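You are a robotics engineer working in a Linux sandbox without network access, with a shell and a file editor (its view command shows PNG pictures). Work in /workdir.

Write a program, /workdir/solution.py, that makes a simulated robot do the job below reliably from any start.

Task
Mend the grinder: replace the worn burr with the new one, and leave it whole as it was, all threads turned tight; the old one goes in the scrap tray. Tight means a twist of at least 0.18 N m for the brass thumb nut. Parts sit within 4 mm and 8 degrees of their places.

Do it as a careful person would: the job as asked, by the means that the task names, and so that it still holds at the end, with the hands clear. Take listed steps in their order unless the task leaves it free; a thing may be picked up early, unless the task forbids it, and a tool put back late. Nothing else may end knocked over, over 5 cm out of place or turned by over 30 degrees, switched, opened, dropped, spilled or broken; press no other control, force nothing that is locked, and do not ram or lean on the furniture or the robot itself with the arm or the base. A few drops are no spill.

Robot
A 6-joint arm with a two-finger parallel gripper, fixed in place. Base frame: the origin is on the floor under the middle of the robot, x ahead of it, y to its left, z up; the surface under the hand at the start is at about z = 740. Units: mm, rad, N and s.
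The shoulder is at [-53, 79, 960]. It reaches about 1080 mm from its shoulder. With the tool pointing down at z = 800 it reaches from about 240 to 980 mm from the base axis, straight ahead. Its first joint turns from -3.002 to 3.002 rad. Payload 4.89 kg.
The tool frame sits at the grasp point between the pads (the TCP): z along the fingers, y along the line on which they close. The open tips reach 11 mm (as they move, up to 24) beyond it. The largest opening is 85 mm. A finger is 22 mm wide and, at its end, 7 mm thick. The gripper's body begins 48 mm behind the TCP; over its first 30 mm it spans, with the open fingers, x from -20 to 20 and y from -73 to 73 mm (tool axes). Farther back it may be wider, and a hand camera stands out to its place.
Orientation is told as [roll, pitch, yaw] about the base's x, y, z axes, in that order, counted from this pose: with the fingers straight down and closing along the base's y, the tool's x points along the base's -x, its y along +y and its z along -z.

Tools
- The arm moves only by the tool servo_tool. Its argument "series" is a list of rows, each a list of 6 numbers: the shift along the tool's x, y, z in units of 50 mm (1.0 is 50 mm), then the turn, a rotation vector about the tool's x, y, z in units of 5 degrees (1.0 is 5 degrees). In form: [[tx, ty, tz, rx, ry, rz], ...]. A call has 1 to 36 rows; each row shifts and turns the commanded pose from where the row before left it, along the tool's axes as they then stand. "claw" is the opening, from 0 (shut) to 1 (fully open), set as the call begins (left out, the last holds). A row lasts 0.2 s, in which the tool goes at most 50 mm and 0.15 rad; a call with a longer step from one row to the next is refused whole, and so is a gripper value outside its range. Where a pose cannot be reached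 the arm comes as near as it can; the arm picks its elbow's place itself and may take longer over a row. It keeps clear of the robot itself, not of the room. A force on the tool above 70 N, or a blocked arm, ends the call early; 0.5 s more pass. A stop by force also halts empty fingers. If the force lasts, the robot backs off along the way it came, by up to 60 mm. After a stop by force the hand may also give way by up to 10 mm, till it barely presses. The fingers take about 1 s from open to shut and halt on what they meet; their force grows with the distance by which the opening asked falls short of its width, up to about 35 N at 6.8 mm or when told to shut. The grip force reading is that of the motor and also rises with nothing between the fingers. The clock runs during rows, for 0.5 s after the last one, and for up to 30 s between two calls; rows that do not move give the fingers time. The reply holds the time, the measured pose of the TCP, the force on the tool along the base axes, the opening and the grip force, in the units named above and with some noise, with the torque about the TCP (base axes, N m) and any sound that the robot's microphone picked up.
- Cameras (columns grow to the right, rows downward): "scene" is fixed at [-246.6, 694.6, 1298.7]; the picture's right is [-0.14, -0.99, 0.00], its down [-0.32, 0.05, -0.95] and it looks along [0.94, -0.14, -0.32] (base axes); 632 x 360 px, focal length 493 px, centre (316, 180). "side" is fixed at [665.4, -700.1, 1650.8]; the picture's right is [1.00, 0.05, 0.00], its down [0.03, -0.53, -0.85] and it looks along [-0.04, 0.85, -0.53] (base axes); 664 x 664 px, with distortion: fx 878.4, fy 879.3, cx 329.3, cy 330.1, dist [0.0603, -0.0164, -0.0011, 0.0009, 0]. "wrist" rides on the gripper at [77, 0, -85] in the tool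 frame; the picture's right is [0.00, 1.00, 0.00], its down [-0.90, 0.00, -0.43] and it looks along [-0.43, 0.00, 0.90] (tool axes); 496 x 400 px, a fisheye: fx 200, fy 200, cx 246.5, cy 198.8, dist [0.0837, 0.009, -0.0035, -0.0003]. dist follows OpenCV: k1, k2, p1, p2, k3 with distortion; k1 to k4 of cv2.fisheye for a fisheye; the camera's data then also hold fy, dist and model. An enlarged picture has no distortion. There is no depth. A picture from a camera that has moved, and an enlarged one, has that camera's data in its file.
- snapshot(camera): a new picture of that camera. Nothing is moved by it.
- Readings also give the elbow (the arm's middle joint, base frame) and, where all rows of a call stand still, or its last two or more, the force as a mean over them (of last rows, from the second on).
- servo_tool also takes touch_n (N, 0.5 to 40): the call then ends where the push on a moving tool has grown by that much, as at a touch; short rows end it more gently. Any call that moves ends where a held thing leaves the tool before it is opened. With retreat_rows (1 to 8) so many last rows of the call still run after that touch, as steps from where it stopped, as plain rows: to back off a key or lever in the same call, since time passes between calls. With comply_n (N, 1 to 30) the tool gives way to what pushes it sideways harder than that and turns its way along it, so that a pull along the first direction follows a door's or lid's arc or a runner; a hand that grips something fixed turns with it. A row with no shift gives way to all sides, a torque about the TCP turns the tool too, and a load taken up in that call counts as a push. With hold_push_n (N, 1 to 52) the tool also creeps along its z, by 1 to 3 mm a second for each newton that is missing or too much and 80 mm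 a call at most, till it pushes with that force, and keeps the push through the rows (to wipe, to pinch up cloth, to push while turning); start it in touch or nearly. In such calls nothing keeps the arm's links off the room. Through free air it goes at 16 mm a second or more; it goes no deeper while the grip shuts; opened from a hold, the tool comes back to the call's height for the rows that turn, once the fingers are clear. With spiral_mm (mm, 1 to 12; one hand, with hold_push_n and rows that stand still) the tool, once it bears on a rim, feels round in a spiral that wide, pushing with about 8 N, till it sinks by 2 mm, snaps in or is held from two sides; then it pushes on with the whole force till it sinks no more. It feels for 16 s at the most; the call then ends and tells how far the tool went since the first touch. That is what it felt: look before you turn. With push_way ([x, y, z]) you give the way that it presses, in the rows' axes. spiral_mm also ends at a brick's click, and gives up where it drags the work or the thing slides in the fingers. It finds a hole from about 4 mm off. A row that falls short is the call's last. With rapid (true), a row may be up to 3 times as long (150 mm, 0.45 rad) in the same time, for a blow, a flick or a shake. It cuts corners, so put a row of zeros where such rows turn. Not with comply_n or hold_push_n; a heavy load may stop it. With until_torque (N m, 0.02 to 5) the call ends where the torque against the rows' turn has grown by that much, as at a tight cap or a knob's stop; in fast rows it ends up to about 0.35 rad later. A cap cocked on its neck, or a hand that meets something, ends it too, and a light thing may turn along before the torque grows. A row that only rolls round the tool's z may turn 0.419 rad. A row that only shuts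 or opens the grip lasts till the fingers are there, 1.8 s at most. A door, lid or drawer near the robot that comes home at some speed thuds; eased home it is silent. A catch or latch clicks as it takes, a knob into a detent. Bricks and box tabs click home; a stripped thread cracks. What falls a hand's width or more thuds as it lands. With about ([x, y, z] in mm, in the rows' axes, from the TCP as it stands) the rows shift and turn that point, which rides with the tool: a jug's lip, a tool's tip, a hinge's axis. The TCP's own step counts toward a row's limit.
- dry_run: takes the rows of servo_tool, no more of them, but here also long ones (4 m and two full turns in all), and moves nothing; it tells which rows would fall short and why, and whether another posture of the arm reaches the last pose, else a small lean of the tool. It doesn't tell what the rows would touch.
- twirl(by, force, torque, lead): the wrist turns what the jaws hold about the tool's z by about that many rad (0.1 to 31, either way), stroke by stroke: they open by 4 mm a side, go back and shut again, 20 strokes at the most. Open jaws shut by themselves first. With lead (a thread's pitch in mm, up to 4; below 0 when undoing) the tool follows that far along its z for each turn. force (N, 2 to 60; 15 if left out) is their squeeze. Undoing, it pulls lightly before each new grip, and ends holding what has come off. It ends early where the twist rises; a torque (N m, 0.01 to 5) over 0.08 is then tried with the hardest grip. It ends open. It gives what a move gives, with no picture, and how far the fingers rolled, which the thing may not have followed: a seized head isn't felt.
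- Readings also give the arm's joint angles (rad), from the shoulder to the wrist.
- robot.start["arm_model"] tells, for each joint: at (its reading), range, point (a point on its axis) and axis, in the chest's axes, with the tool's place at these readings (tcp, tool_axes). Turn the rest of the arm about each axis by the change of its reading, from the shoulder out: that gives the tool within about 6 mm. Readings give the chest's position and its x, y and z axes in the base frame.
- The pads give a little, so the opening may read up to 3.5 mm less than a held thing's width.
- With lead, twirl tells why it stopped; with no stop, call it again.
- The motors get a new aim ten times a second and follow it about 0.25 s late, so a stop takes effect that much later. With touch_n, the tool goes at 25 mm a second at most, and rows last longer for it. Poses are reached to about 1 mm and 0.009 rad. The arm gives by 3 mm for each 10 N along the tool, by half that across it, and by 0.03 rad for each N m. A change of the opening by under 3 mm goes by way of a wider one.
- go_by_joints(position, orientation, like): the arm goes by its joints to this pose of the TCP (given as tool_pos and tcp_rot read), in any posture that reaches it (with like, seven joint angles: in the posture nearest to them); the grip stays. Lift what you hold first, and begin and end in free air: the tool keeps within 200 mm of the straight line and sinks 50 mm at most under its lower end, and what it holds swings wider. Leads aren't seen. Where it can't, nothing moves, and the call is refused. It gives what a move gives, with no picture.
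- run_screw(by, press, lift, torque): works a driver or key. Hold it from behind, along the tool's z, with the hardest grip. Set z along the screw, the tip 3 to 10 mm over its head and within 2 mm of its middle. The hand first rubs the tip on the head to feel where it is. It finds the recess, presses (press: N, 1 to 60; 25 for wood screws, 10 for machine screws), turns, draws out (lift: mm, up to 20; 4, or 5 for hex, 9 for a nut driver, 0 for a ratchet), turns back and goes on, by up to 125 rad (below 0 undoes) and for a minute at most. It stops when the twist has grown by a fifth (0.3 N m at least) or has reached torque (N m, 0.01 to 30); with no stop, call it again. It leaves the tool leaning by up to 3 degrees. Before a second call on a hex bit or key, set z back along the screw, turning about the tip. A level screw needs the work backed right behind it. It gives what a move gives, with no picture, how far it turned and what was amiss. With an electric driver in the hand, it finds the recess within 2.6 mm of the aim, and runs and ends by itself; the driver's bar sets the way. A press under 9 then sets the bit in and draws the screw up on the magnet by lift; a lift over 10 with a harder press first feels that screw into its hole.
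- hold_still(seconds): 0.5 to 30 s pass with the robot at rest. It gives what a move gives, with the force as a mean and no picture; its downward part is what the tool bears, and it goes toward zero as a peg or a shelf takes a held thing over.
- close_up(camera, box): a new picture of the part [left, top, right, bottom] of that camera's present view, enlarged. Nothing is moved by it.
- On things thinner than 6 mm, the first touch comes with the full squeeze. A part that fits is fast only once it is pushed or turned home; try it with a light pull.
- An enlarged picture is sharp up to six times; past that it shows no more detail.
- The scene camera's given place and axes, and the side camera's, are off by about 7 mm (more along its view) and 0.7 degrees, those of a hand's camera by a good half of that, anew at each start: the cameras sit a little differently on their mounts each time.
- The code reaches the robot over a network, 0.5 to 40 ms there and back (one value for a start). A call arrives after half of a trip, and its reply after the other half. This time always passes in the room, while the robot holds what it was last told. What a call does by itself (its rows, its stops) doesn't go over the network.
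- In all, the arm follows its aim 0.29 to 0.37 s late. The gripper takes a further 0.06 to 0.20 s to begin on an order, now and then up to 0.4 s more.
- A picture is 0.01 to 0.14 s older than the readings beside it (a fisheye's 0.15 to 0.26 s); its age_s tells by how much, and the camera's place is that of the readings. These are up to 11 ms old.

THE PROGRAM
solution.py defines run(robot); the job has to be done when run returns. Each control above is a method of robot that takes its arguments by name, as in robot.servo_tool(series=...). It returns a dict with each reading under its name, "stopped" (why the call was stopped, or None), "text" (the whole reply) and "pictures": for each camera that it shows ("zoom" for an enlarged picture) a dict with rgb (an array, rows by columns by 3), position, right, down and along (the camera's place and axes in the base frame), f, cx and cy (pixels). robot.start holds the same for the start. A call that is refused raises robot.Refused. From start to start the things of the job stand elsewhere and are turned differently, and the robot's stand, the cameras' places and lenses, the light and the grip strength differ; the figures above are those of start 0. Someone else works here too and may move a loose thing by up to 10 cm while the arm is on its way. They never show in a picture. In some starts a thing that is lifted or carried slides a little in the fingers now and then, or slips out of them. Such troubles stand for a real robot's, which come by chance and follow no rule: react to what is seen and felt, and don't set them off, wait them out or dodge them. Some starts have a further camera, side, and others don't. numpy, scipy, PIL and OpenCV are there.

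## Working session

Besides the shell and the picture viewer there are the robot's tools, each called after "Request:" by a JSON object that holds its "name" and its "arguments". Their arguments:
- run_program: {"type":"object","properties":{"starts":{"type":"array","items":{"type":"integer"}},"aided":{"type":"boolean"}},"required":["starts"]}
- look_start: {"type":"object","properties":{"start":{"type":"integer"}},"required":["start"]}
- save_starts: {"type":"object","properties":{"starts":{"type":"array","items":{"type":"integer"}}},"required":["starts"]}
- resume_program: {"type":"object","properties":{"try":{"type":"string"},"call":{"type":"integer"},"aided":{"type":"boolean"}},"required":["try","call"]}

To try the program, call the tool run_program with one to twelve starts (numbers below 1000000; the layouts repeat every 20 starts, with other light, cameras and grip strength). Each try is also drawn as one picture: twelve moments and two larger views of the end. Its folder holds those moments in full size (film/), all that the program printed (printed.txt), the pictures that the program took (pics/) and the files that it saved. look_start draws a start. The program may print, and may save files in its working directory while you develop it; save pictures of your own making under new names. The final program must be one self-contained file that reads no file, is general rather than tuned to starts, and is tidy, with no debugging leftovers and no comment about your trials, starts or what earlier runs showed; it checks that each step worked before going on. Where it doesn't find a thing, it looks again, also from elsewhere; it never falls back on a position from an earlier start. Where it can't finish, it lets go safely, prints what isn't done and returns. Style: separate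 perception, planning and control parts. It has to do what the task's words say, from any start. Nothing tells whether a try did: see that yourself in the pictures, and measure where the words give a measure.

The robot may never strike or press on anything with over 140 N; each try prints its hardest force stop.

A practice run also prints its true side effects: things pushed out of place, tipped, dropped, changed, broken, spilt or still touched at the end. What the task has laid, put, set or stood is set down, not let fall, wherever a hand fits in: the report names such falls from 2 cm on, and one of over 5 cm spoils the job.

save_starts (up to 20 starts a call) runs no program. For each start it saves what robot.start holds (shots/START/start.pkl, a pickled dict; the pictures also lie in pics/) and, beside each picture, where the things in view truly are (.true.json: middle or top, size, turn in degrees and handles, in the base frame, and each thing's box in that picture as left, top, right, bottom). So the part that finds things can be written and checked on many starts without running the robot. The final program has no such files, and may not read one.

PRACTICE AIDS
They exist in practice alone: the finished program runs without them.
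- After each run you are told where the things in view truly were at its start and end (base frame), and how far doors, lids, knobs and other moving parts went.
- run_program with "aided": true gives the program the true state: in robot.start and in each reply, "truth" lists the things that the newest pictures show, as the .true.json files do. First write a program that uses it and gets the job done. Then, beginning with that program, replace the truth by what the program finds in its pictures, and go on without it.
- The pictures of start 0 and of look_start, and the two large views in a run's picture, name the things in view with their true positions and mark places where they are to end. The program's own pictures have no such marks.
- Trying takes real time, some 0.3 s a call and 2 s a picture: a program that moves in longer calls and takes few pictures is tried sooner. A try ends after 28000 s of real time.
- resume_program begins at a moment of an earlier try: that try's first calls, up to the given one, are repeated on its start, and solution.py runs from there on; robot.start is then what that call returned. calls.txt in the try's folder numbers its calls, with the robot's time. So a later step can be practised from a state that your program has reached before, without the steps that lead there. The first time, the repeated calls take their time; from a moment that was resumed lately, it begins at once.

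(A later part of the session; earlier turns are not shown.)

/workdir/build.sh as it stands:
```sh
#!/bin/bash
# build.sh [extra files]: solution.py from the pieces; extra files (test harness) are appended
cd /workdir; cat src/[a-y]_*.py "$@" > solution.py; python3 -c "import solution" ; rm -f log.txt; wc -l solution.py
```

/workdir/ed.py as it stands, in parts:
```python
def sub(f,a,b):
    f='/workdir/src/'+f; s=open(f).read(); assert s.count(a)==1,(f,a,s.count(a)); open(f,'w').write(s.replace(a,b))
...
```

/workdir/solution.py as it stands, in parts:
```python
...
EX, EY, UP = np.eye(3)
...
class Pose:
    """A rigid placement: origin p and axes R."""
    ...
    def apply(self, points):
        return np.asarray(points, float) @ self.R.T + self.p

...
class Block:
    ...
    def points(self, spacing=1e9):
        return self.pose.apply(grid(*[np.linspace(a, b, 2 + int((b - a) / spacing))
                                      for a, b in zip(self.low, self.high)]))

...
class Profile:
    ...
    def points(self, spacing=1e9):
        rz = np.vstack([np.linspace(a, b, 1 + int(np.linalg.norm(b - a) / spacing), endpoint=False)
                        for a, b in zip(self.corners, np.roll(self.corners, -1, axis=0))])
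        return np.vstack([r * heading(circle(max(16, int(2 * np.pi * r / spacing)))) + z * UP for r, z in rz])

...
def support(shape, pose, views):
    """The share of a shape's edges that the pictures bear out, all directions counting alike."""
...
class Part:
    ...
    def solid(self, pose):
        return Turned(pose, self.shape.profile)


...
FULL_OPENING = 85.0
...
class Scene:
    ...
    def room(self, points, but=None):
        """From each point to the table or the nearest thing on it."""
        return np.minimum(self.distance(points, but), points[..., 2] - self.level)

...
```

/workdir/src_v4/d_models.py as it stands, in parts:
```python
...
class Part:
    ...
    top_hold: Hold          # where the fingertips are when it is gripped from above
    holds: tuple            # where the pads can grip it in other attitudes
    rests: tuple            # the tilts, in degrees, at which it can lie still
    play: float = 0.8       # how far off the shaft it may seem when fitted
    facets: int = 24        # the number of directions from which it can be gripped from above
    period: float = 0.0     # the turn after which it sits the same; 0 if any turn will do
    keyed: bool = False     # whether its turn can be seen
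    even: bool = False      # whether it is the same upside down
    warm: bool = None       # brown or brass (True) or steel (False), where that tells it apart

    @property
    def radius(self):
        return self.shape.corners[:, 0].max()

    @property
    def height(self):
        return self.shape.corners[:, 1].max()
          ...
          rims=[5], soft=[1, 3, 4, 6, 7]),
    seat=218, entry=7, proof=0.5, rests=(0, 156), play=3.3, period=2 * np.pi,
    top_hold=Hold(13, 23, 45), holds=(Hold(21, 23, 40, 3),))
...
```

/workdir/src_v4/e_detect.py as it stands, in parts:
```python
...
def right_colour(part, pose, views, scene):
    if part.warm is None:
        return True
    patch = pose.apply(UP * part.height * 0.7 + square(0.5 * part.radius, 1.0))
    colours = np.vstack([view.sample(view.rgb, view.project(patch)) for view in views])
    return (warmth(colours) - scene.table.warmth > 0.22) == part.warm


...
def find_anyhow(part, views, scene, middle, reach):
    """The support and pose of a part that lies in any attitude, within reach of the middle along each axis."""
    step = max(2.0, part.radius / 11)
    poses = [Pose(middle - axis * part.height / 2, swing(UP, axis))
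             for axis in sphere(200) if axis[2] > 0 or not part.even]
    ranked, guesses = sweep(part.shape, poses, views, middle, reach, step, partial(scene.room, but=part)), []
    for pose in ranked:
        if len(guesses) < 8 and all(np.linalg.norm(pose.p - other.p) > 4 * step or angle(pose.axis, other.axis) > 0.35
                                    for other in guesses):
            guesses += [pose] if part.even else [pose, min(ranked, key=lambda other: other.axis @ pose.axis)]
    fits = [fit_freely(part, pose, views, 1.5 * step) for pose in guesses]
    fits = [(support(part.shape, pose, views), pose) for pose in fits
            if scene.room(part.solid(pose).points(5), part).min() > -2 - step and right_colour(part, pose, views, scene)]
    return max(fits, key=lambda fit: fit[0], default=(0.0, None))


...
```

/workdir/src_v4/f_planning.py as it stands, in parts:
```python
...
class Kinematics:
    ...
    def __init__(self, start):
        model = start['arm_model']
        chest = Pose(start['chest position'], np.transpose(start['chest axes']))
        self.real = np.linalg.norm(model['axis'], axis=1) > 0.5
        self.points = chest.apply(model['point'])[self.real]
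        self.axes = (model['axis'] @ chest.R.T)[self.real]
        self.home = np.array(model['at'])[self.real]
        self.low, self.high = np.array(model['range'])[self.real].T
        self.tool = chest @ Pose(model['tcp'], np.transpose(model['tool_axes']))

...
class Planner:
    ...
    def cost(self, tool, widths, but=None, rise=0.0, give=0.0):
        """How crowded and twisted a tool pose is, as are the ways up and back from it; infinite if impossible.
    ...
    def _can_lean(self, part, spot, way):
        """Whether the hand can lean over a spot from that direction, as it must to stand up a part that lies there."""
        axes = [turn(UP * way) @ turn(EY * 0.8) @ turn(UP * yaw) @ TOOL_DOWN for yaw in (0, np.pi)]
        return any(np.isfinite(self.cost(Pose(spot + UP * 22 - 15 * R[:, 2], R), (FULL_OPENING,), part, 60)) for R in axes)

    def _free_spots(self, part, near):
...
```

```bash
cd /workdir && cat src/i_job.py src/z_debug.py src/z_drop.py exp.py
```

```text
# =============================================================================
# The job
# =============================================================================

ATTEMPTS = 20
STACK = [NEW_BURR, *COVERS[::-1]]


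class Job:
    def __init__(self, robot):
        self.robot, self.scene, self.arm = robot, Scene(), Arm(robot)
        camera = Camera(robot, self.arm, self.scene)
        self.planner = Planner(self.scene, Kinematics(robot.start))
        self.hand = Hand(self.arm, camera, self.planner, self.scene)
        self.lookout = Lookout(robot, self.hand, camera, self.planner, self.scene)
        self.fallen = set()
        self.tight = self.shaken = False

    def steps(self):
        """(what the step is, an attempt at it that tells whether it is done), in order."""
        return [('look the table over', self.lookout.get_bearings),
                *[(f'take off the {part.name}', self.step(part, self.is_parked, self.park)) for part in COVERS],
                ('put the worn burr in the scrap tray', self.step(WORN_BURR, self.is_scrapped, self.scrap)),
                *[(f'fit the {part.name}', self.step(part, self.is_fitted, self.fit)) for part in STACK]]

    def step(self, part, done, act):
        """An attempt that looks at the part, and acts on it unless the look shows that the step is done."""
        def attempt():
            pose = self.lookout.locate(part)
            if done(part, pose):
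                return True
            try:
                act(part, pose)
            except Blocked:
                self.make_room(part, pose)
            return False
        return attempt

    def achieve(self, attempt):
        for _ in range(ATTEMPTS):
            try:
                if attempt():
                    return
            except (Setback, self.robot.Refused) as trouble:
                print(f'Trying again: {trouble}.')
                self.shaken = True
                self.let_go(trouble)
        raise Stuck(f'{ATTEMPTS} attempts have failed')

    def take(self, part, tool, hold):
        """Grips the part and lifts it; tells whether it came free."""
        self.hand.take(part, tool, hold)
        self.fallen.discard(part)
        return self.hand.lift()

    def pick(self, part, pose, choices):
        """Takes the part, by any grip, for the first of these goals that it can be brought to; returns those."""
        plan = (self.planner.pickup(part, top_grips(part), choices[:1])
                or self.planner.pickup(part, other_grips(self.scene, part, pose), choices))
        if plan is None:
            raise Blocked(f'there is no clear way to take the {part.name}')
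        tool, hold, goals = plan
        self.tight = self.tight and part is not NUT
        if self.take(part, tool, hold) or (part is NUT and self.scene.on_axis(part, pose) and self.hand.unscrew()):
            return goals
        self.hand.release()
        return None

    def park(self, part, pose):
        """Stands the part on the free table, or failing that, lays it there so that it is easier to take."""
        if part.keyed and self.scene.seated(part, pose):
            self.scene.turns.setdefault(part, wrap(pose.yaw - self.scene.grinder.yaw, part.period))
        goals = self.pick(part, pose, [self.table_goals(part, pose, tilt) for tilt in np.radians(part.rests)])
        if goals:
            self.hand.set_down(goals)

    def table_goals(self, part, pose, tilt):
        return partial(rest_goals, self.planner.places(part, pose.p, tilt), tilt)

    def make_room(self, part, pose):
        """Parks the topmost of the parts that crowd this one."""
        crowd = self.scene.neighbours(part, pose)
        if not crowd:
            raise Setback(f'there is no clear way to take the {part.name}')
        self.shaken = True
        self.park(crowd[0], self.lookout.locate(crowd[0]))

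    def is_parked(self, part, pose):
        return self.scene.on_table(part, pose) and pose.tilt < 0.1 and not self.scene.in_tray(pose.p)

    def scrap(self, part, pose):
        if self.scene.tray is None:
            self.lookout.locate_tray()
        tilts = sorted(np.radians(part.rests), key=lambda tilt: abs(tilt - pose.tilt))
        goals = self.pick(part, pose, [partial(tray_goals, self.scene, tilt) for tilt in tilts])
        if goals:
            self.lookout.locate_tray()
            self.hand.set_down(goals)

    def is_scrapped(self, part, pose):
        if not self.scene.on_table(part, pose):
            return False
        self.lookout.locate_tray()
        if not self.scene.in_tray(part.middle(pose)) or part in self.fallen:
            return False
        self.lookout.locate_shaft()
        return True

    def fit(self, part, pose):
        if self.shaken and self.scene.on_table(part, pose):
            return self.check_under(part)
        goals = partial(seat_goals, self.scene)
        plan = self.planner.pickup(part, top_grips(part), [goals])
        astray = self.shaken and not self.scene.on_axis(part, pose)
        if plan is None or astray or (part is NUT and self.tight):
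            return self.park(part, pose)
        if self.take(part, *plan[:2]):
            return self.hand.start_thread(goals) if part is NUT else self.hand.insert(goals)
        if part is NUT and self.scene.on_axis(part, pose):
            self.tight = self.hand.tighten()
        self.hand.release()

    def check_under(self, part):
        """Makes sure, after a setback, that what the part is to be fitted on is still in place."""
        if part is STACK[0]:
            self.lookout.locate_shaft()
        else:
            self.achieve(self.step(STACK[STACK.index(part) - 1], self.is_fitted, self.fit))
        self.shaken = False

    def is_fitted(self, part, pose):
        return (self.scene.seated(part, pose) and not self.scene.twisted(part, pose)
                and part not in self.fallen and (part is not NUT or self.tight))

    def let_go(self, trouble):
        """Frees the hand after a setback, without letting anything fall."""
        hand, part = self.hand, self.hand.held
        if part is None:
            return
        if not isinstance(trouble, Dropped):
            try:
                if hand.lift():
                    pose = hand.held_pose()
                    return hand.set_down(self.table_goals(part, pose, part.nearest_rest(pose)))
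            except Dropped as loss:
                trouble = loss
            except (Setback, self.robot.Refused):
                self.arm.probe(self.scene.level, 4)
        if isinstance(trouble, Dropped):
            self.fallen.add(part)
            self.scene.missing = part
        hand.release()

    def withdraw(self):
        """Takes the empty hand up and back, clear of the work."""
        here = self.arm.pose.p
        tool = Pose(at_height(450 * unit(here * FLAT), self.scene.level + 420), reaching(here))
        try:
            self.hand.travel(self.planner.within_reach(tool))
        except (Setback, self.robot.Refused) as trouble:
            print(f'The hand is not fully withdrawn: {trouble}.')


def run(robot):
    job = Job(robot)
    steps = job.steps()
    try:
        while steps:
            job.achieve(steps[0][1])
            print(f'Done: {steps.pop(0)[0]}.')
    except (Stuck, Setback, robot.Refused) as trouble:
        print(f'Stopped: {trouble}. Not done: {"; ".join(name for name, _ in steps)}.')
        job.let_go(trouble)
    job.withdraw()


# ---------------------------------------------------------------- test harness (not in the final program)
import pickle as _pk, time as _tm, traceback as _tb, builtins as _bi
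np.set_printoptions(precision=2, suppress=True, linewidth=250)
_LOG = open('log.txt', 'w'); _DATA = []; _S = dict(n=0, t=0, truth={}, job=None, cpu=_tm.process_time())
_NAMES = {'lid': 'grinder lid', 'hopper': 'grinder hopper', 'thumb nut': 'brass thumb nut', 'auger': 'bean auger'}
def _log(*a): _bi.print('[%d %.0f]' % (_S['n'], _S['t']), *a, file=_LOG, flush=True)
def print(*a):
    _log('PRINT', *a)
    if not a[0].startswith('Done'): _bi.print('[%d]' % _S['n'], *a)
_SKIP = ('time_s', 'tool_pos', 'tcp_rot', 'contact_force', 'ft_torque', 'width', 'grasp_force', 'joint angles', 'elbow', 'chest position', 'chest axes', "joints allow a turn about the tool's z of", 'mean force')
class _Proxy:
    def __init__(s, r): s._r = r; s.start = r.start; s.Refused = r.Refused
    def __getattr__(s, name):
        def call(**kw):
            cpu = _tm.process_time() - _S['cpu']
            r = getattr(s._r, name)(**kw); _S['n'] += 1; _S['t'] = r.get('time_s', _S['t']); _S['cpu'] = _tm.process_time()
            for t in r.get('truth') or []: _S['truth'][t['name']] = dict(t, n=_S['n'])
            k = {a: (len(b) if a == 'series' else round(b, 2) if isinstance(b, float) else b) for a, b in kw.items()}
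            if 'tool_pos' in r:
                arm = _S['job'].arm
                extra = [l[:170] for l in r['text'].split('\n') if l.split(':')[0] not in _SKIP]
                _log('  .', name, k, 'p', r['tool_pos'], 'e', np.array(r['tool_pos']) - arm.aim.p, 'r', r['tcp_rot'], 'F', r.get('mean force', r['contact_force']), 'T', r['ft_torque'], 'w', r['width'], r['grasp_force'], 'q7', r['joint angles'][-1], extra or '', 'cpu %.1f' % cpu if cpu > 2 else '')
            else:
                _log('  .', name, k, 'cpu %.1f' % cpu if cpu > 2 else '')
                j = _S['job']; pic = dict(list(r['pictures'].values())[0])
                pic['rgb'] = cv2.imencode('.jpg', np.asarray(pic['rgb']), [cv2.IMWRITE_JPEG_QUALITY, 98, cv2.IMWRITE_JPEG_SAMPLING_FACTOR, cv2.IMWRITE_JPEG_SAMPLING_FACTOR_444])[1].tobytes()
                m = j.hand.camera.mount
                _DATA.append(dict(n=_S['n'], tag=name, pic=pic, p=j.arm.pose.p, R=j.arm.pose.R, w=j.arm.width, mount=(m.p, m.R), truth=r.get('truth'), scene=_scene(j.scene)))
            return r
        return call
def _scene(s):
    f = lambda p: p and (p.p, p.R)
    return dict(level=s.level, grinder=f(s.grinder), tray=f(s.tray), card=f(s.card), poses={k.name: f(v) for k, v in s.poses.items()}, warmth=s.table and s.table.warmth)
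def _ps(p): return p and '%s yaw %.1f tilt %.1f' % (p.p, np.degrees(p.yaw), np.degrees(p.tilt))
def _err(part, pose):
    t = _S['truth'].get(_NAMES.get(part.name, part.name))
    if not t or pose is None or 'centre' not in t: return ''
    return 'ERR %s true yaw %s tilt %s (@%d)' % (part.middle(pose) - t['centre'], t.get('yaw'), t.get('tilt'), t['n'])
def _wrap(owner, name, show):
    f = owner[name] if isinstance(owner, dict) else getattr(owner, name)
    def g(*a, **k):
        r = f(*a, **k); _log(name.upper(), show(r, *a, **k)); return r
    owner.__setitem__(name, g) if isinstance(owner, dict) else setattr(owner, name, g)
_G = globals()
_wrap(_G, 'find_part', lambda r, part, g, v, s: '%s v%d q %.2f %s %s' % (part.name, len(v), r[0], _ps(r[1]), _err(part, r[1])))
_wrap(_G, 'find_anyhow', lambda r, part, v, s, m, reach: '%s v%d at %s reach %.0f q %.2f G%s %s %s' % (part.name, len(v), s.grinder.local(m).round(), reach[0], r[0], r[1] and s.grinder.local(part.middle(r[1])).round(), _ps(r[1]), _err(part, r[1])))
_wrap(_G, 'find_in_hand', lambda r, part, pose, v: '%s q %.2f slid %s tipped %.1f spin %.1f %s' % (part.name, r[0], (r[1].p - pose.p) @ v.tool.R, np.degrees(angle(r[1].axis, pose.axis)), np.degrees(wrap(r[1].yaw - pose.yaw)), _err(part, r[1])))
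_wrap(_G, 'find_fixture', lambda r, shape, *a: '%s q %.2f %s' % ([k for k in ('TRAY', 'CARD', 'GRINDER_BODY', 'GRINDER_TOP') if _G[k] is shape][0], r[0], _ps(r[1])))
_wrap(_G, 'calibrate', lambda r, v, *a: 'mount %s lid %s q %.2f %s' % (r[0].p, r[1].p, support(LID.shape, r[1], v), _err(LID, r[1])))
_wrap(_G, 'strange_spots', lambda r, *a: [s[:2].round() for s in r])
_wrap(Hand, 'bring', lambda r, h, *a: '%s height %.1f' % (h.held.name, r))
_wrap(Planner, 'pickup', lambda r, pl, part, g, c: '%s %s %s' % (part.name, 'top' if isinstance(g, list) else 'any', r and (_ps(r[0]), r[1].width, 'choice', c.index(r[2]))))
_wrap(Scene, 'move_grinder', lambda r, s, p: _ps(p))
_init = Job.__init__
def _job_init(self, robot): _init(self, robot); _S['job'] = self
Job.__init__ = _job_init
_main = run
def run(robot):
    try: _main(_Proxy(robot))
    except Exception:
        _log(_tb.format_exc()); _bi.print('CRASH', _tb.format_exc()[-300:])
    finally: _pk.dump(_DATA, open('data.pkl', 'wb'))


# ---------------------------------------------------------------- drop harness (not in the final program)
_D = dict(p=0.5, left=None, most=7, n=0, rng=None, only=None, far=0.6)
_take, _follow = Hand.take, Arm.follow
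def _take2(self, part, tool, hold):
    _D['left'] = None
    pose = self.scene.poses[part]
    _take(self, part, tool, hold)
    if _D['rng'] is None: _D['rng'] = np.random.default_rng(int(abs(self.camera.mount.p[0]) * 1e5) + _D.get('seed', 0))
    r = _D['rng']
    if pose.tilt < 0.3 and _D['n'] < _D['most'] and r.random() < _D['p'] and (not _D['only'] or part.name in _D['only']):
        _D['left'] = r.uniform(60, 260) if r.random() < _D['far'] else r.uniform(22, 50)
def _follow2(self, poses, rest=2, **o):
    hand = _S['job'].hand; poses = list(poses)
    if hand.held and _D['left'] is not None and poses:
        last = self.aim
        for k, pose in enumerate(poses):
            _D['left'] -= np.linalg.norm(pose.p - last.p); last = pose
            if _D['left'] < 0:
                _follow(self, poses[:k + 1], 0, **o)
                if self.stopped: _D['left'] = 30; return
                _D['left'] = None; _D['n'] += 1
                hp = hand.held_pose()
                _log('DROP', hand.held.name, 'foot %.0f over table, in grinder frame' % (hp.p[2] - hand.scene.level), hand.scene.grinder.local(hp.p))
                self._read(self.robot.servo_tool(series=[STILL] * 3, claw=min(85, self.width + 16) / 85))
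                raise Dropped('dropped by the harness')
    _follow(self, poses, rest, **o)
Hand.take, Arm.follow = _take2, _follow2
_D.update(far=0.35, p=0.5, most=4, only=['lid','hopper','ring carrier'])
```

```bash
cd /workdir && cat ed.py && cat t27.py t34.py && python3 - <<'E'
from ed import *
sub('d_models.py',"rests=(0, 156), play=3.3, period=2 * np.pi,","rests=(0, 156), play=3.3, period=2 * np.pi, warm=False,")
sub('d_models.py',"warm: bool = None       # brown or brass (True) or steel (False), where that tells it apart","warm: bool = None       # brown or brass (True) or grey (False), where that tells it apart")
E
awk 'length>120{print FILENAME": "FNR}' src/[a-y]_*.py; cat pt.py
```

```text
def sub(f,a,b):
    f='/workdir/src/'+f; s=open(f).read(); assert s.count(a)==1,(f,a,s.count(a)); open(f,'w').write(s.replace(a,b))
def between(f,a,b,new):
    f='/workdir/src/'+f; s=open(f).read(); i=s.index(a); j=s.index(b,i) if b else len(s); open(f,'w').write(s[:i]+new+s[j:])
from pt import *
import re,os
def marks(shape,pose,views):
    out=[]
    for view in views:
        points,tangents=shape.edges(pose,view)
        uv,normals=view.normals(pose.apply(points),tangents@pose.R.T)
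        offset,weight=view.nearest_edges(uv,normals,2.5)
        slack=max(1.2,0.35*view.scale(pose.p)); s=view.shows(uv)
        out.append(((weight*(np.abs(offset)<slack))[s],normals[s]))
    return out
def balanced(M,power):
    tot=n=0
    for m,N in M:
        if not len(m): continue
        w=1/((N@N.T)**power).sum(1); tot+=(w*m).sum()/w.sum()*len(m); n+=len(m)
    return tot/max(n,30)
def binned(M):
    tot=n=0
    for m,N in M:
        if not len(m): continue
        W=(N@heading(circle(8)[:4])[:,:2].T)**8
        tot+=((m@W)/(W.sum(0)+1)).mean()*len(m); n+=len(m)
    return tot/max(n,30)
def views_of(D,n,k):
    ks=[x for x in sorted(D) if x<=n][-k:]
    return [View(D[x]['pic'],Pose(D[x]['p'],D[x]['R']),Pose(*D[x]['mount']),hand_blocks(Pose(D[x]['p'],D[x]['R']),D[x]['w'])+sc(D[x]).screens()) for x in ks]
def cases(pats):
  for run in sorted(os.listdir('runs')):
    if not any(re.match(p,run) for p in pats): continue
    D=pics(run)
    for l in open('runs/%s/log.txt'%run):
        m=re.match(r'\[(\d+) \d+\] FIND_(PART|ANYHOW) (.*?) v(\d) (?:at \[(.*?)\] reach (\d+) )?q (\S+)(.*)',l)
        if not m: continue
        n=int(m[1]); part=PARTS[m[3]]; V=views_of(D,n,int(m[4])); S=sc(D[n])
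        e=re.search(r'ERR \[(.*?)\]',m[8]); err=np.linalg.norm([float(x) for x in e[1].split()]) if e else 999
        yield run,n,m[2],part,V,S,m[5] and S.grinder.apply([float(x) for x in m[5].split()]),m[6] and float(m[6]),float(m[7]),err
if __name__=='__main__':
  out=[]
  for run,n,kind,part,V,S,mid,reach,q0,err in cases(sys.argv[2:]):
    if kind=='PART': q,pose=find_part(part,S.poses[part],V,S)
    else:
        S.missing=part; z=S.grinder.local(mid)[2]
        rz=reach if reach<15 else (z-108 if z>100 else z)
        q,pose=find_anyhow(part,V,S,mid,np.array([reach,reach,rz]))
    if pose is None: continue
    M=marks(part.shape,pose,V)
    out.append((run,n,kind,part.name,reach,err,np.degrees(pose.tilt),q0,q,balanced(M,8),binned(M),(pose.p,pose.R),[len(m) for m,_ in M]))
  pickle.dump(out,open(sys.argv[1],'wb'))
from t27 import *
for run,n,kind,part,V,S,mid,reach,q0,err in cases(['028_start1(29|31|33|30|34|32)']):
    if run[-3:]=='133' and n>45 or run[-3:]in('129','131') and n>100: continue
    if part is not LID and not (kind=='ANYHOW' and part in(NEW_BURR,HOPPER,CARRIER)): continue
    if kind=='PART': q,pose=find_part(part,S.poses[part],V,S)
    else:
        S.missing=part; z=S.grinder.local(mid)[2]
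        q,pose=find_anyhow(part,V,S,mid,np.array([reach,reach,reach if reach<17 else (z-108 if z>100 else z)]))
    if pose is None: continue
    patch=pose.apply(UP*part.height*0.7+square(0.5*part.radius,1.0)); col=np.vstack([v.sample(v.rgb,v.project(patch)) for v in V])
    print(run[-3:],n,kind,part.name,reach,'err %.0f tilt %.0f q0 %.2f q %.2f'%(err,np.degrees(pose.tilt),q0,q),'warm %.2f'%(warmth(col)-S.table.warmth),flush=True)
src/e_detect.py: 214
src/f_planning.py: 230
import pickle,sys,time,glob
for f in sorted(glob.glob('/workdir/src/[a-y]_*.py')): exec(compile(open(f).read(),f,'exec'))
from dv import *
np.set_printoptions(precision=2,suppress=True,linewidth=200)
def draw(view,shape,pose,col=(0,255,0),im=None):
    im=view.rgb.copy() if im is None else im
    p,t=shape.edges(pose,view)
    for u in view.project(pose.apply(p)):
        if np.abs(u).max()<5000: cv2.circle(im,tuple(np.rint(u*16).astype(int)),16,col,-1,cv2.LINE_AA,4)
    return im
def tr(d,n): return [t for t in d['truth'] if t['name']==n][0]
a_=np.radians(25.5); NOM=Pose((76.8,0,-84.4),np.array([[0,1,0],[-np.cos(a_),0,-np.sin(a_)],[-np.sin(a_),0,np.cos(a_)]]).T)
def mk(d,mount=NOM):
    T=Pose(d['p'],d['R']); return View(d['pic'],T,mount,hand_blocks(T,d['w']))
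PARTS={p.name:p for p in [*COVERS,WORN_BURR,NEW_BURR]}
def pics(run):
    D=load(run); out={}
    for d in D:
        d['pic']['rgb']=cv2.imdecode(np.frombuffer(d['pic']['rgb'],np.uint8),1); out[d['n']]=d
    return out
def vw(d): return mk(d,Pose(*d['mount']))
def sc(d):
    s=d['scene']; S=Scene(); S.level=s['level']
    for k in('grinder','tray','card'): setattr(S,k,s[k] and Pose(*s[k]))
    S.poses={PARTS[k]:Pose(*v) for k,v in s['poses'].items()}
    S.table=type('T',(),dict(warmth=s['warmth'],to_edge=staticmethod(lambda p:np.full(p.shape[:-1],100))))
    return S
```

```bash
cd /workdir && python3 - <<'E'
from ed import *
sub('e_detect.py',"""    fits = [(support(part.shape, pose, views), pose) for pose in fits
            if scene.room(part.solid(pose).points(5), part).min() > -2 - step and right_colour(part, pose, views, scene)]
""","""    fits = [pose for pose in fits if scene.room(part.solid(pose).points(5), part).min() > -2 - step]
    fits = [(support(part.shape, pose, views), pose) for pose in fits if right_colour(part, pose, views, scene)]
""")
sub('f_planning.py',"""        return any(np.isfinite(self.cost(Pose(spot + UP * 22 - 15 * R[:, 2], R), (FULL_OPENING,), part, 60)) for R in axes)
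""","""        tools = [Pose(spot + UP * 22 - 15 * R[:, 2], R) for R in axes]
        return any(np.isfinite(self.cost(tool, (FULL_OPENING,), part, 60)) for tool in tools)
""")
sub('f_planning.py',"""        self.real = np.linalg.norm(model['axis'], axis=1) > 0.5
        self.points = chest.apply(model['point'])[self.real]
        self.axes = (model['axis'] @ chest.R.T)[self.real]
        self.home = np.array(model['at'])[self.real]
        self.low, self.high = np.array(model['range'])[self.real].T
""","""        real = np.linalg.norm(model['axis'], axis=1) > 0.5
        self.points = chest.apply(model['point'])[real]
        self.axes = (model['axis'] @ chest.R.T)[real]
        self.home = np.array(model['at'])[real]
        self.low, self.high = np.array(model['range'])[real].T
""")
E
grep -n "\.real" src/*.py; ./build.sh; python3 -m pyflakes solution.py 2>&1 | head; ls -la runs/028_start133 runs/027_start120 | head -30; rm -rf src_v5; cp -r src src_v5
```

```text
1939 solution.py
python3.13: No module named pyflakes
runs/027_start120:
total 1400
drwxr-xr-x   2 agent agent    4096 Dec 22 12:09 .
drwxr-xr-x 110 agent agent    4096 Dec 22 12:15 ..
-rw-r--r--   1 agent agent   12009 Jan  1  1970 calls.txt
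-rw-r--r--   1 agent agent 1211776 Jan  1  1970 film.png
-rw-r--r--   1 agent agent   95131 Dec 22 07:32 log.txt
-rw-r--r--   1 agent agent     662 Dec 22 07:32 printed.txt
-rw-r--r--   1 agent agent   95007 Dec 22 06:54 solution.py

runs/028_start133:
total 12084
drwxr-xr-x   4 agent agent     4096 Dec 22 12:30 .
drwxr-xr-x 110 agent agent     4096 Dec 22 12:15 ..
-rw-r--r--   1 agent agent     6108 Jan  1  1970 calls.txt
-rw-r--r--   1 agent agent 10923663 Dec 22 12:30 data.pkl
drwxr-xr-x   2 agent agent     4096 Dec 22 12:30 film
-rw-r--r--   1 agent agent  1265433 Jan  1  1970 film.png
-rw-r--r--   1 agent agent    42961 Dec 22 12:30 log.txt
drwxr-xr-x   2 agent agent    12288 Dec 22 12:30 pics
-rw-r--r--   1 agent agent      328 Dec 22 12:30 printed.txt
-rw-r--r--   1 agent agent    96200 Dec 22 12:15 solution.py
```

```bash
cd /workdir && (nohup python3 t27.py /tmp/re28.pkl '028_' '027_' > /tmp/re28.log 2>&1 &) ; sleep 1; echo started
```

```text
started
```

Request:
{"name": "run_program", "arguments": {"starts": [1012,1013,1009,1011], "aided": false}}

```text
start 1012: the program ran to its end; ended at 969 s after 330 calls; force stops 0; side effects: none; picture: runs/029_start1012/film.png
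truly, at the start (base frame, mm): new burr middle [619.0, 589.0, 752.0], turned 97.0 degrees; ring carrier middle [548.0, 456.0, 874.0], turned -45.0 degrees; hopper gasket middle [548.0, 456.0, 874.0], turned -45.0 degrees; grinder hopper middle [548.0, 456.0, 922.0], turned -45.0 degrees; grinder lid middle [548.0, 456.0, 972.0], turned -45.0 degrees; scrap tray top [803.0, 287.0, 744.0], turned -45.0 degrees; coffee grinder middle [527.0, 435.0, 821.0], turned -45.0 degrees
truly, at the end (base frame, mm): new burr middle [549.0, 456.0, 867.0], turned 23.0 degrees; ring carrier middle [548.0, 457.0, 874.0], turned -45.0 degrees; hopper gasket middle [548.0, 457.0, 874.0], turned -45.0 degrees; grinder hopper middle [549.0, 456.0, 922.0], turned -46.0 degrees; grinder lid middle [548.0, 456.0, 972.0], turned -45.0 degrees; worn burr middle [800.0, 284.0, 756.0], turned -79.0 degrees; scrap tray top [803.0, 287.0, 744.0], turned -45.0 degrees; coffee grinder middle [527.0, 435.0, 821.0], turned -45.0 degrees
Done: look the table over.
Done: take off the lid.
Done: take off the hopper.
Done: take off the ring carrier.
Done: take off the thumb nut.
Done: take off the auger.
Done: put the worn burr in the scrap tray.
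Done: fit the new burr.
Done: fit the auger.
Done: fit the thumb nut.
Done: fit the ring carrier.
Done: fit the hopper.
Done: fit the lid.

start 1013: the program ran to its end; ended at 1055 s after 346 calls; force stops 0; side effects: none; picture: runs/029_start1013/film.png
truly, at the start (base frame, mm): new burr middle [742.0, 546.0, 752.0], turned 80.0 degrees; ring carrier middle [654.0, 421.0, 874.0], turned -45.0 degrees; hopper gasket middle [654.0, 421.0, 874.0], turned -45.0 degrees; grinder hopper middle [654.0, 421.0, 922.0], turned -45.0 degrees; grinder lid middle [654.0, 421.0, 972.0], turned -45.0 degrees; scrap tray top [909.0, 251.0, 744.0], turned -45.0 degrees
truly, at the end (base frame, mm): new burr middle [654.0, 421.0, 867.0], turned 110.0 degrees; ring carrier middle [654.0, 421.0, 874.0], turned -46.0 degrees; hopper gasket middle [654.0, 421.0, 874.0], turned -45.0 degrees; grinder hopper middle [655.0, 421.0, 922.0], turned -45.0 degrees; grinder lid middle [655.0, 421.0, 972.0], turned -45.0 degrees; worn burr middle [907.0, 267.0, 756.0], turned -72.0 degrees; scrap tray top [909.0, 251.0, 744.0], turned -45.0 degrees
Done: look the table over.
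Done: take off the lid.
Done: take off the hopper.
Done: take off the ring carrier.
Done: take off the thumb nut.
Done: take off the auger.
Done: put the worn burr in the scrap tray.
Done: fit the new burr.
Done: fit the auger.
Done: fit the thumb nut.
Done: fit the ring carrier.
Done: fit the hopper.
Done: fit the lid.

start 1009: the program ran to its end; ended at 1069 s after 360 calls; force stops 0; side effects: none; picture: runs/029_start1009/film.png
truly, at the start (base frame, mm): new burr middle [331.0, 313.0, 752.0], turned 107.0 degrees; ring carrier middle [548.0, 456.0, 874.0], turned -45.0 degrees; hopper gasket middle [548.0, 456.0, 874.0], turned -45.0 degrees; grinder hopper middle [548.0, 456.0, 922.0], turned -45.0 degrees; grinder lid middle [548.0, 456.0, 972.0], turned -45.0 degrees; scrap tray top [803.0, 286.0, 744.0], turned -45.0 degrees
truly, at the end (base frame, mm): new burr middle [548.0, 456.0, 867.0], turned 102.0 degrees; ring carrier middle [547.0, 456.0, 874.0], turned -45.0 degrees; hopper gasket middle [548.0, 456.0, 874.0], turned -45.0 degrees; grinder hopper middle [547.0, 457.0, 922.0], turned -51.0 degrees; grinder lid middle [548.0, 456.0, 972.0], turned -45.0 degrees; worn burr middle [802.0, 286.0, 756.0], turned -72.0 degrees; scrap tray top [803.0, 286.0, 744.0], turned -45.0 degrees; coffee grinder middle [527.0, 435.0, 821.0], turned -45.0 degrees
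Done: look the table over.
Done: take off the lid.
Done: take off the hopper.
Done: take off the ring carrier.
Done: take off the thumb nut.
Done: take off the auger.
Done: put the worn burr in the scrap tray.
Done: fit the new burr.
Done: fit the auger.
Done: fit the thumb nut.
Done: fit the ring carrier.
Trying again: the part slipped out of the fingers.
Done: fit the hopper.
Done: fit the lid.

start 1011: the program ran to its end; ended at 1005 s after 344 calls; force stops 0; side effects: none; picture: runs/029_start1011/film.png
truly, at the start (base frame, mm): new burr middle [302.0, 560.0, 752.0], turned 135.0 degrees; ring carrier middle [583.0, 491.0, 874.0], turned -45.0 degrees; hopper gasket middle [583.0, 491.0, 874.0], turned -45.0 degrees; grinder hopper middle [583.0, 491.0, 922.0], turned -45.0 degrees; grinder lid middle [583.0, 491.0, 972.0], turned -45.0 degrees; scrap tray top [838.0, 322.0, 744.0], turned -45.0 degrees
truly, at the end (base frame, mm): new burr middle [583.0, 492.0, 867.0], turned 104.0 degrees; ring carrier middle [583.0, 491.0, 874.0], turned -46.0 degrees; hopper gasket middle [583.0, 491.0, 874.0], turned -46.0 degrees; grinder hopper middle [584.0, 491.0, 922.0], turned -46.0 degrees; grinder lid middle [584.0, 491.0, 972.0], turned -49.0 degrees; worn burr middle [837.0, 321.0, 756.0], turned -66.0 degrees; scrap tray top [838.0, 322.0, 744.0], turned -45.0 degrees
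Done: look the table over.
Trying again: the part slipped out of the fingers.
Done: take off the lid.
Done: take off the hopper.
Done: take off the ring carrier.
Trying again: the part slipped out of the fingers.
Done: take off the thumb nut.
Done: take off the auger.
Done: put the worn burr in the scrap tray.
Done: fit the new burr.
Done: fit the auger.
Done: fit the thumb nut.
Done: fit the ring carrier.
Done: fit the hopper.
Done: fit the lid.
```

View /workdir/runs/029_start1011/film.png

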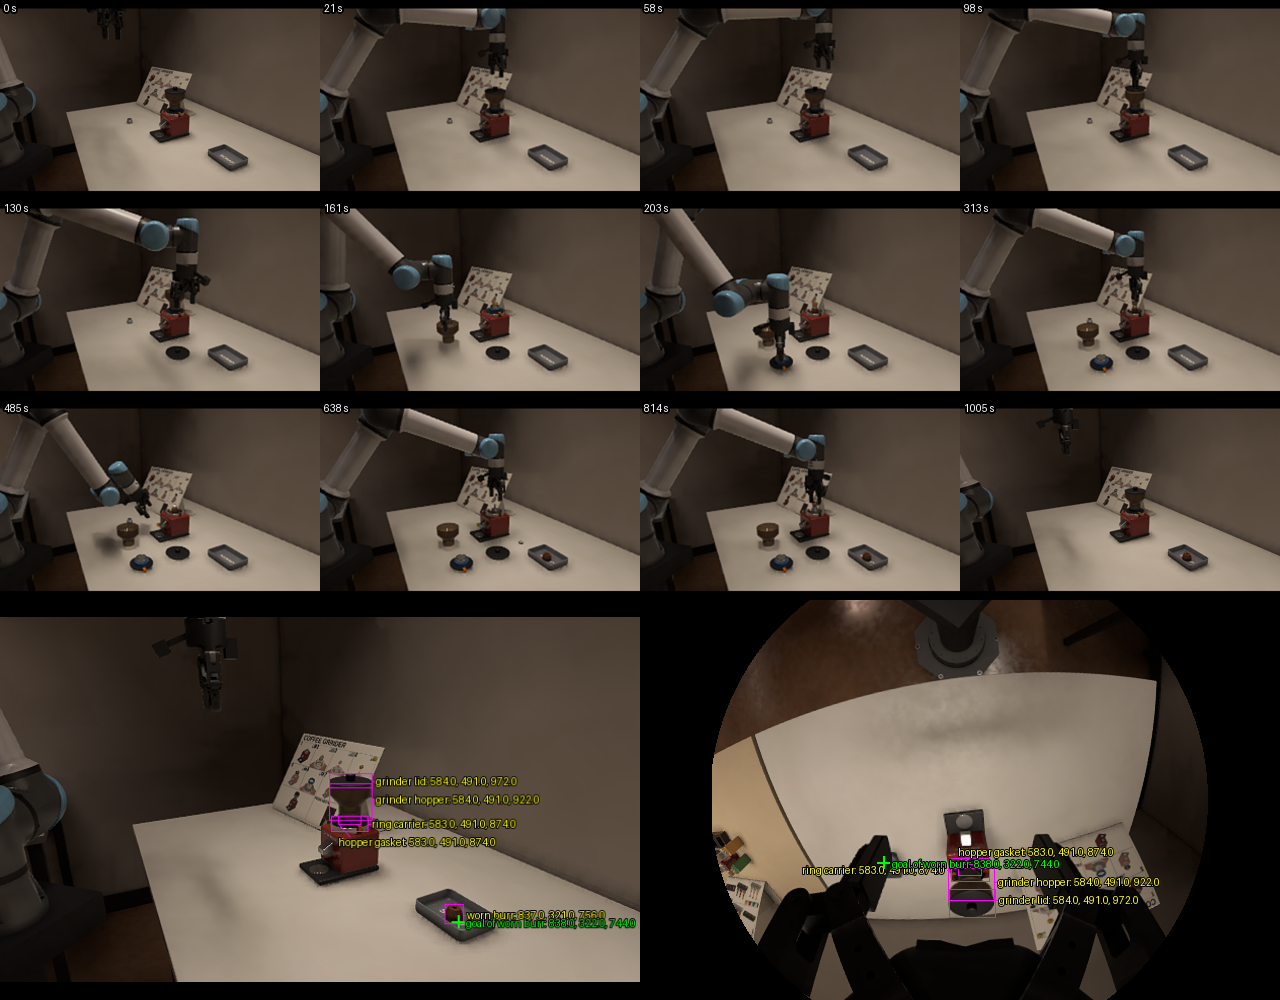

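```bash
cd /workdir; cat /tmp/re28.log; ls -la /tmp/re28.pkl; cat runs/029_start1011/printed.txt | head -30; grep -n -i "twirl" runs/029_start1011/calls.txt | cut -c1-300
```

```text
Traceback (most recent call last):
  File "/workdir/t27.py", line 40, in <module>
    for run,n,kind,part,V,S,mid,reach,q0,err in cases(sys.argv[2:]):
                                                ~~~~~^^^^^^^^^^^^^^
  File "/workdir/t27.py", line 31, in cases
    D=pics(run)
  File "/workdir/pt.py", line 17, in pics
    D=load(run); out={}
  File "/workdir/dv.py", line 13, in load
    def load(d): return pickle.load(open('runs/'+d+'/data.pkl','rb'))
                                    ~~~~^^^^^^^^^^^^^^^^^^^^^^^^^^^^
FileNotFoundError: [Errno 2] No such file or directory: 'runs/027_start120/data.pkl'
Done: look the table over.
Trying again: the part slipped out of the fingers.
Done: take off the lid.
Done: take off the hopper.
Done: take off the ring carrier.
Trying again: the part slipped out of the fingers.
Done: take off the thumb nut.
Done: take off the auger.
Done: put the worn burr in the scrap tray.
Done: fit the new burr.
Done: fit the auger.
Done: fit the thumb nut.
Done: fit the ring carrier.
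Done: fit the hopper.
Done: fit the lid.
112:112 296.8 s twirl
125:125 386.0 s twirl
138:138 459.6 s twirl
279:279 813.7 s twirl
280:280 884.4 s twirlls: cannot access '/tmp/re28.pkl': No such file or directory
```

```bash
cd /workdir && cp solution.py final_v5.py && ls runs/*/data.pkl | tr '\n' ' '; (nohup python3 t27.py /tmp/re28.pkl '028_start1(2|3)' > /tmp/re28.log 2>&1 &); ./build.sh src/z_debug.py
```

```text
runs/013_start1/data.pkl runs/013_start15/data.pkl runs/013_start16/data.pkl runs/013_start2/data.pkl runs/013_start4/data.pkl runs/013_start9/data.pkl runs/016_start5/data.pkl runs/017_start0/data.pkl runs/018_start0/data.pkl runs/019_start1/data.pkl runs/019_start10/data.pkl runs/019_start12/data.pkl runs/019_start13/data.pkl runs/019_start17/data.pkl runs/019_start2/data.pkl runs/019_start5/data.pkl runs/019_start7/data.pkl runs/020_start0/data.pkl runs/021_start12/data.pkl runs/021_start17/data.pkl runs/021_start3/data.pkl runs/021_start7/data.pkl runs/021_start8/data.pkl runs/022_start0/data.pkl runs/022_start11/data.pkl runs/022_start13/data.pkl runs/022_start14/data.pkl runs/022_start15/data.pkl runs/022_start18/data.pkl runs/022_start2/data.pkl runs/022_start3/data.pkl runs/022_start4/data.pkl runs/022_start6/data.pkl runs/022_start8/data.pkl runs/022_start9/data.pkl runs/023_start0/data.pkl runs/023_start11/data.pkl runs/023_start13/data.pkl runs/023_start14/data.pkl runs/023_start15/data.pkl runs/023_start18/data.pkl runs/023_start2/data.pkl runs/023_start3/data.pkl runs/023_start4/data.pkl runs/023_start6/data.pkl runs/023_start8/data.pkl runs/023_start9/data.pkl runs/024_start100/data.pkl runs/024_start101/data.pkl runs/024_start102/data.pkl runs/024_start103/data.pkl runs/024_start104/data.pkl runs/024_start105/data.pkl runs/024_start106/data.pkl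 runs/024_start107/data.pkl runs/024_start108/data.pkl runs/024_start109/data.pkl runs/024_start110/data.pkl runs/024_start111/data.pkl runs/025_start112/data.pkl runs/025_start113/data.pkl runs/026_start1/data.pkl runs/026_start10/data.pkl runs/026_start105/data.pkl runs/026_start16/data.pkl runs/026_start5/data.pkl runs/026_start7/data.pkl runs/026_start8/data.pkl runs/027_start121/data.pkl runs/027_start122/data.pkl runs/027_start123/data.pkl runs/027_start125/data.pkl runs/027_start126/data.pkl runs/027_start127/data.pkl runs/028_start128/data.pkl runs/028_start129/data.pkl runs/028_start130/data.pkl runs/028_start131/data.pkl runs/028_start132/data.pkl runs/028_start133/data.pkl runs/028_start134/data.pkl runs/028_start135/data.pkl 2003 solution.py
```

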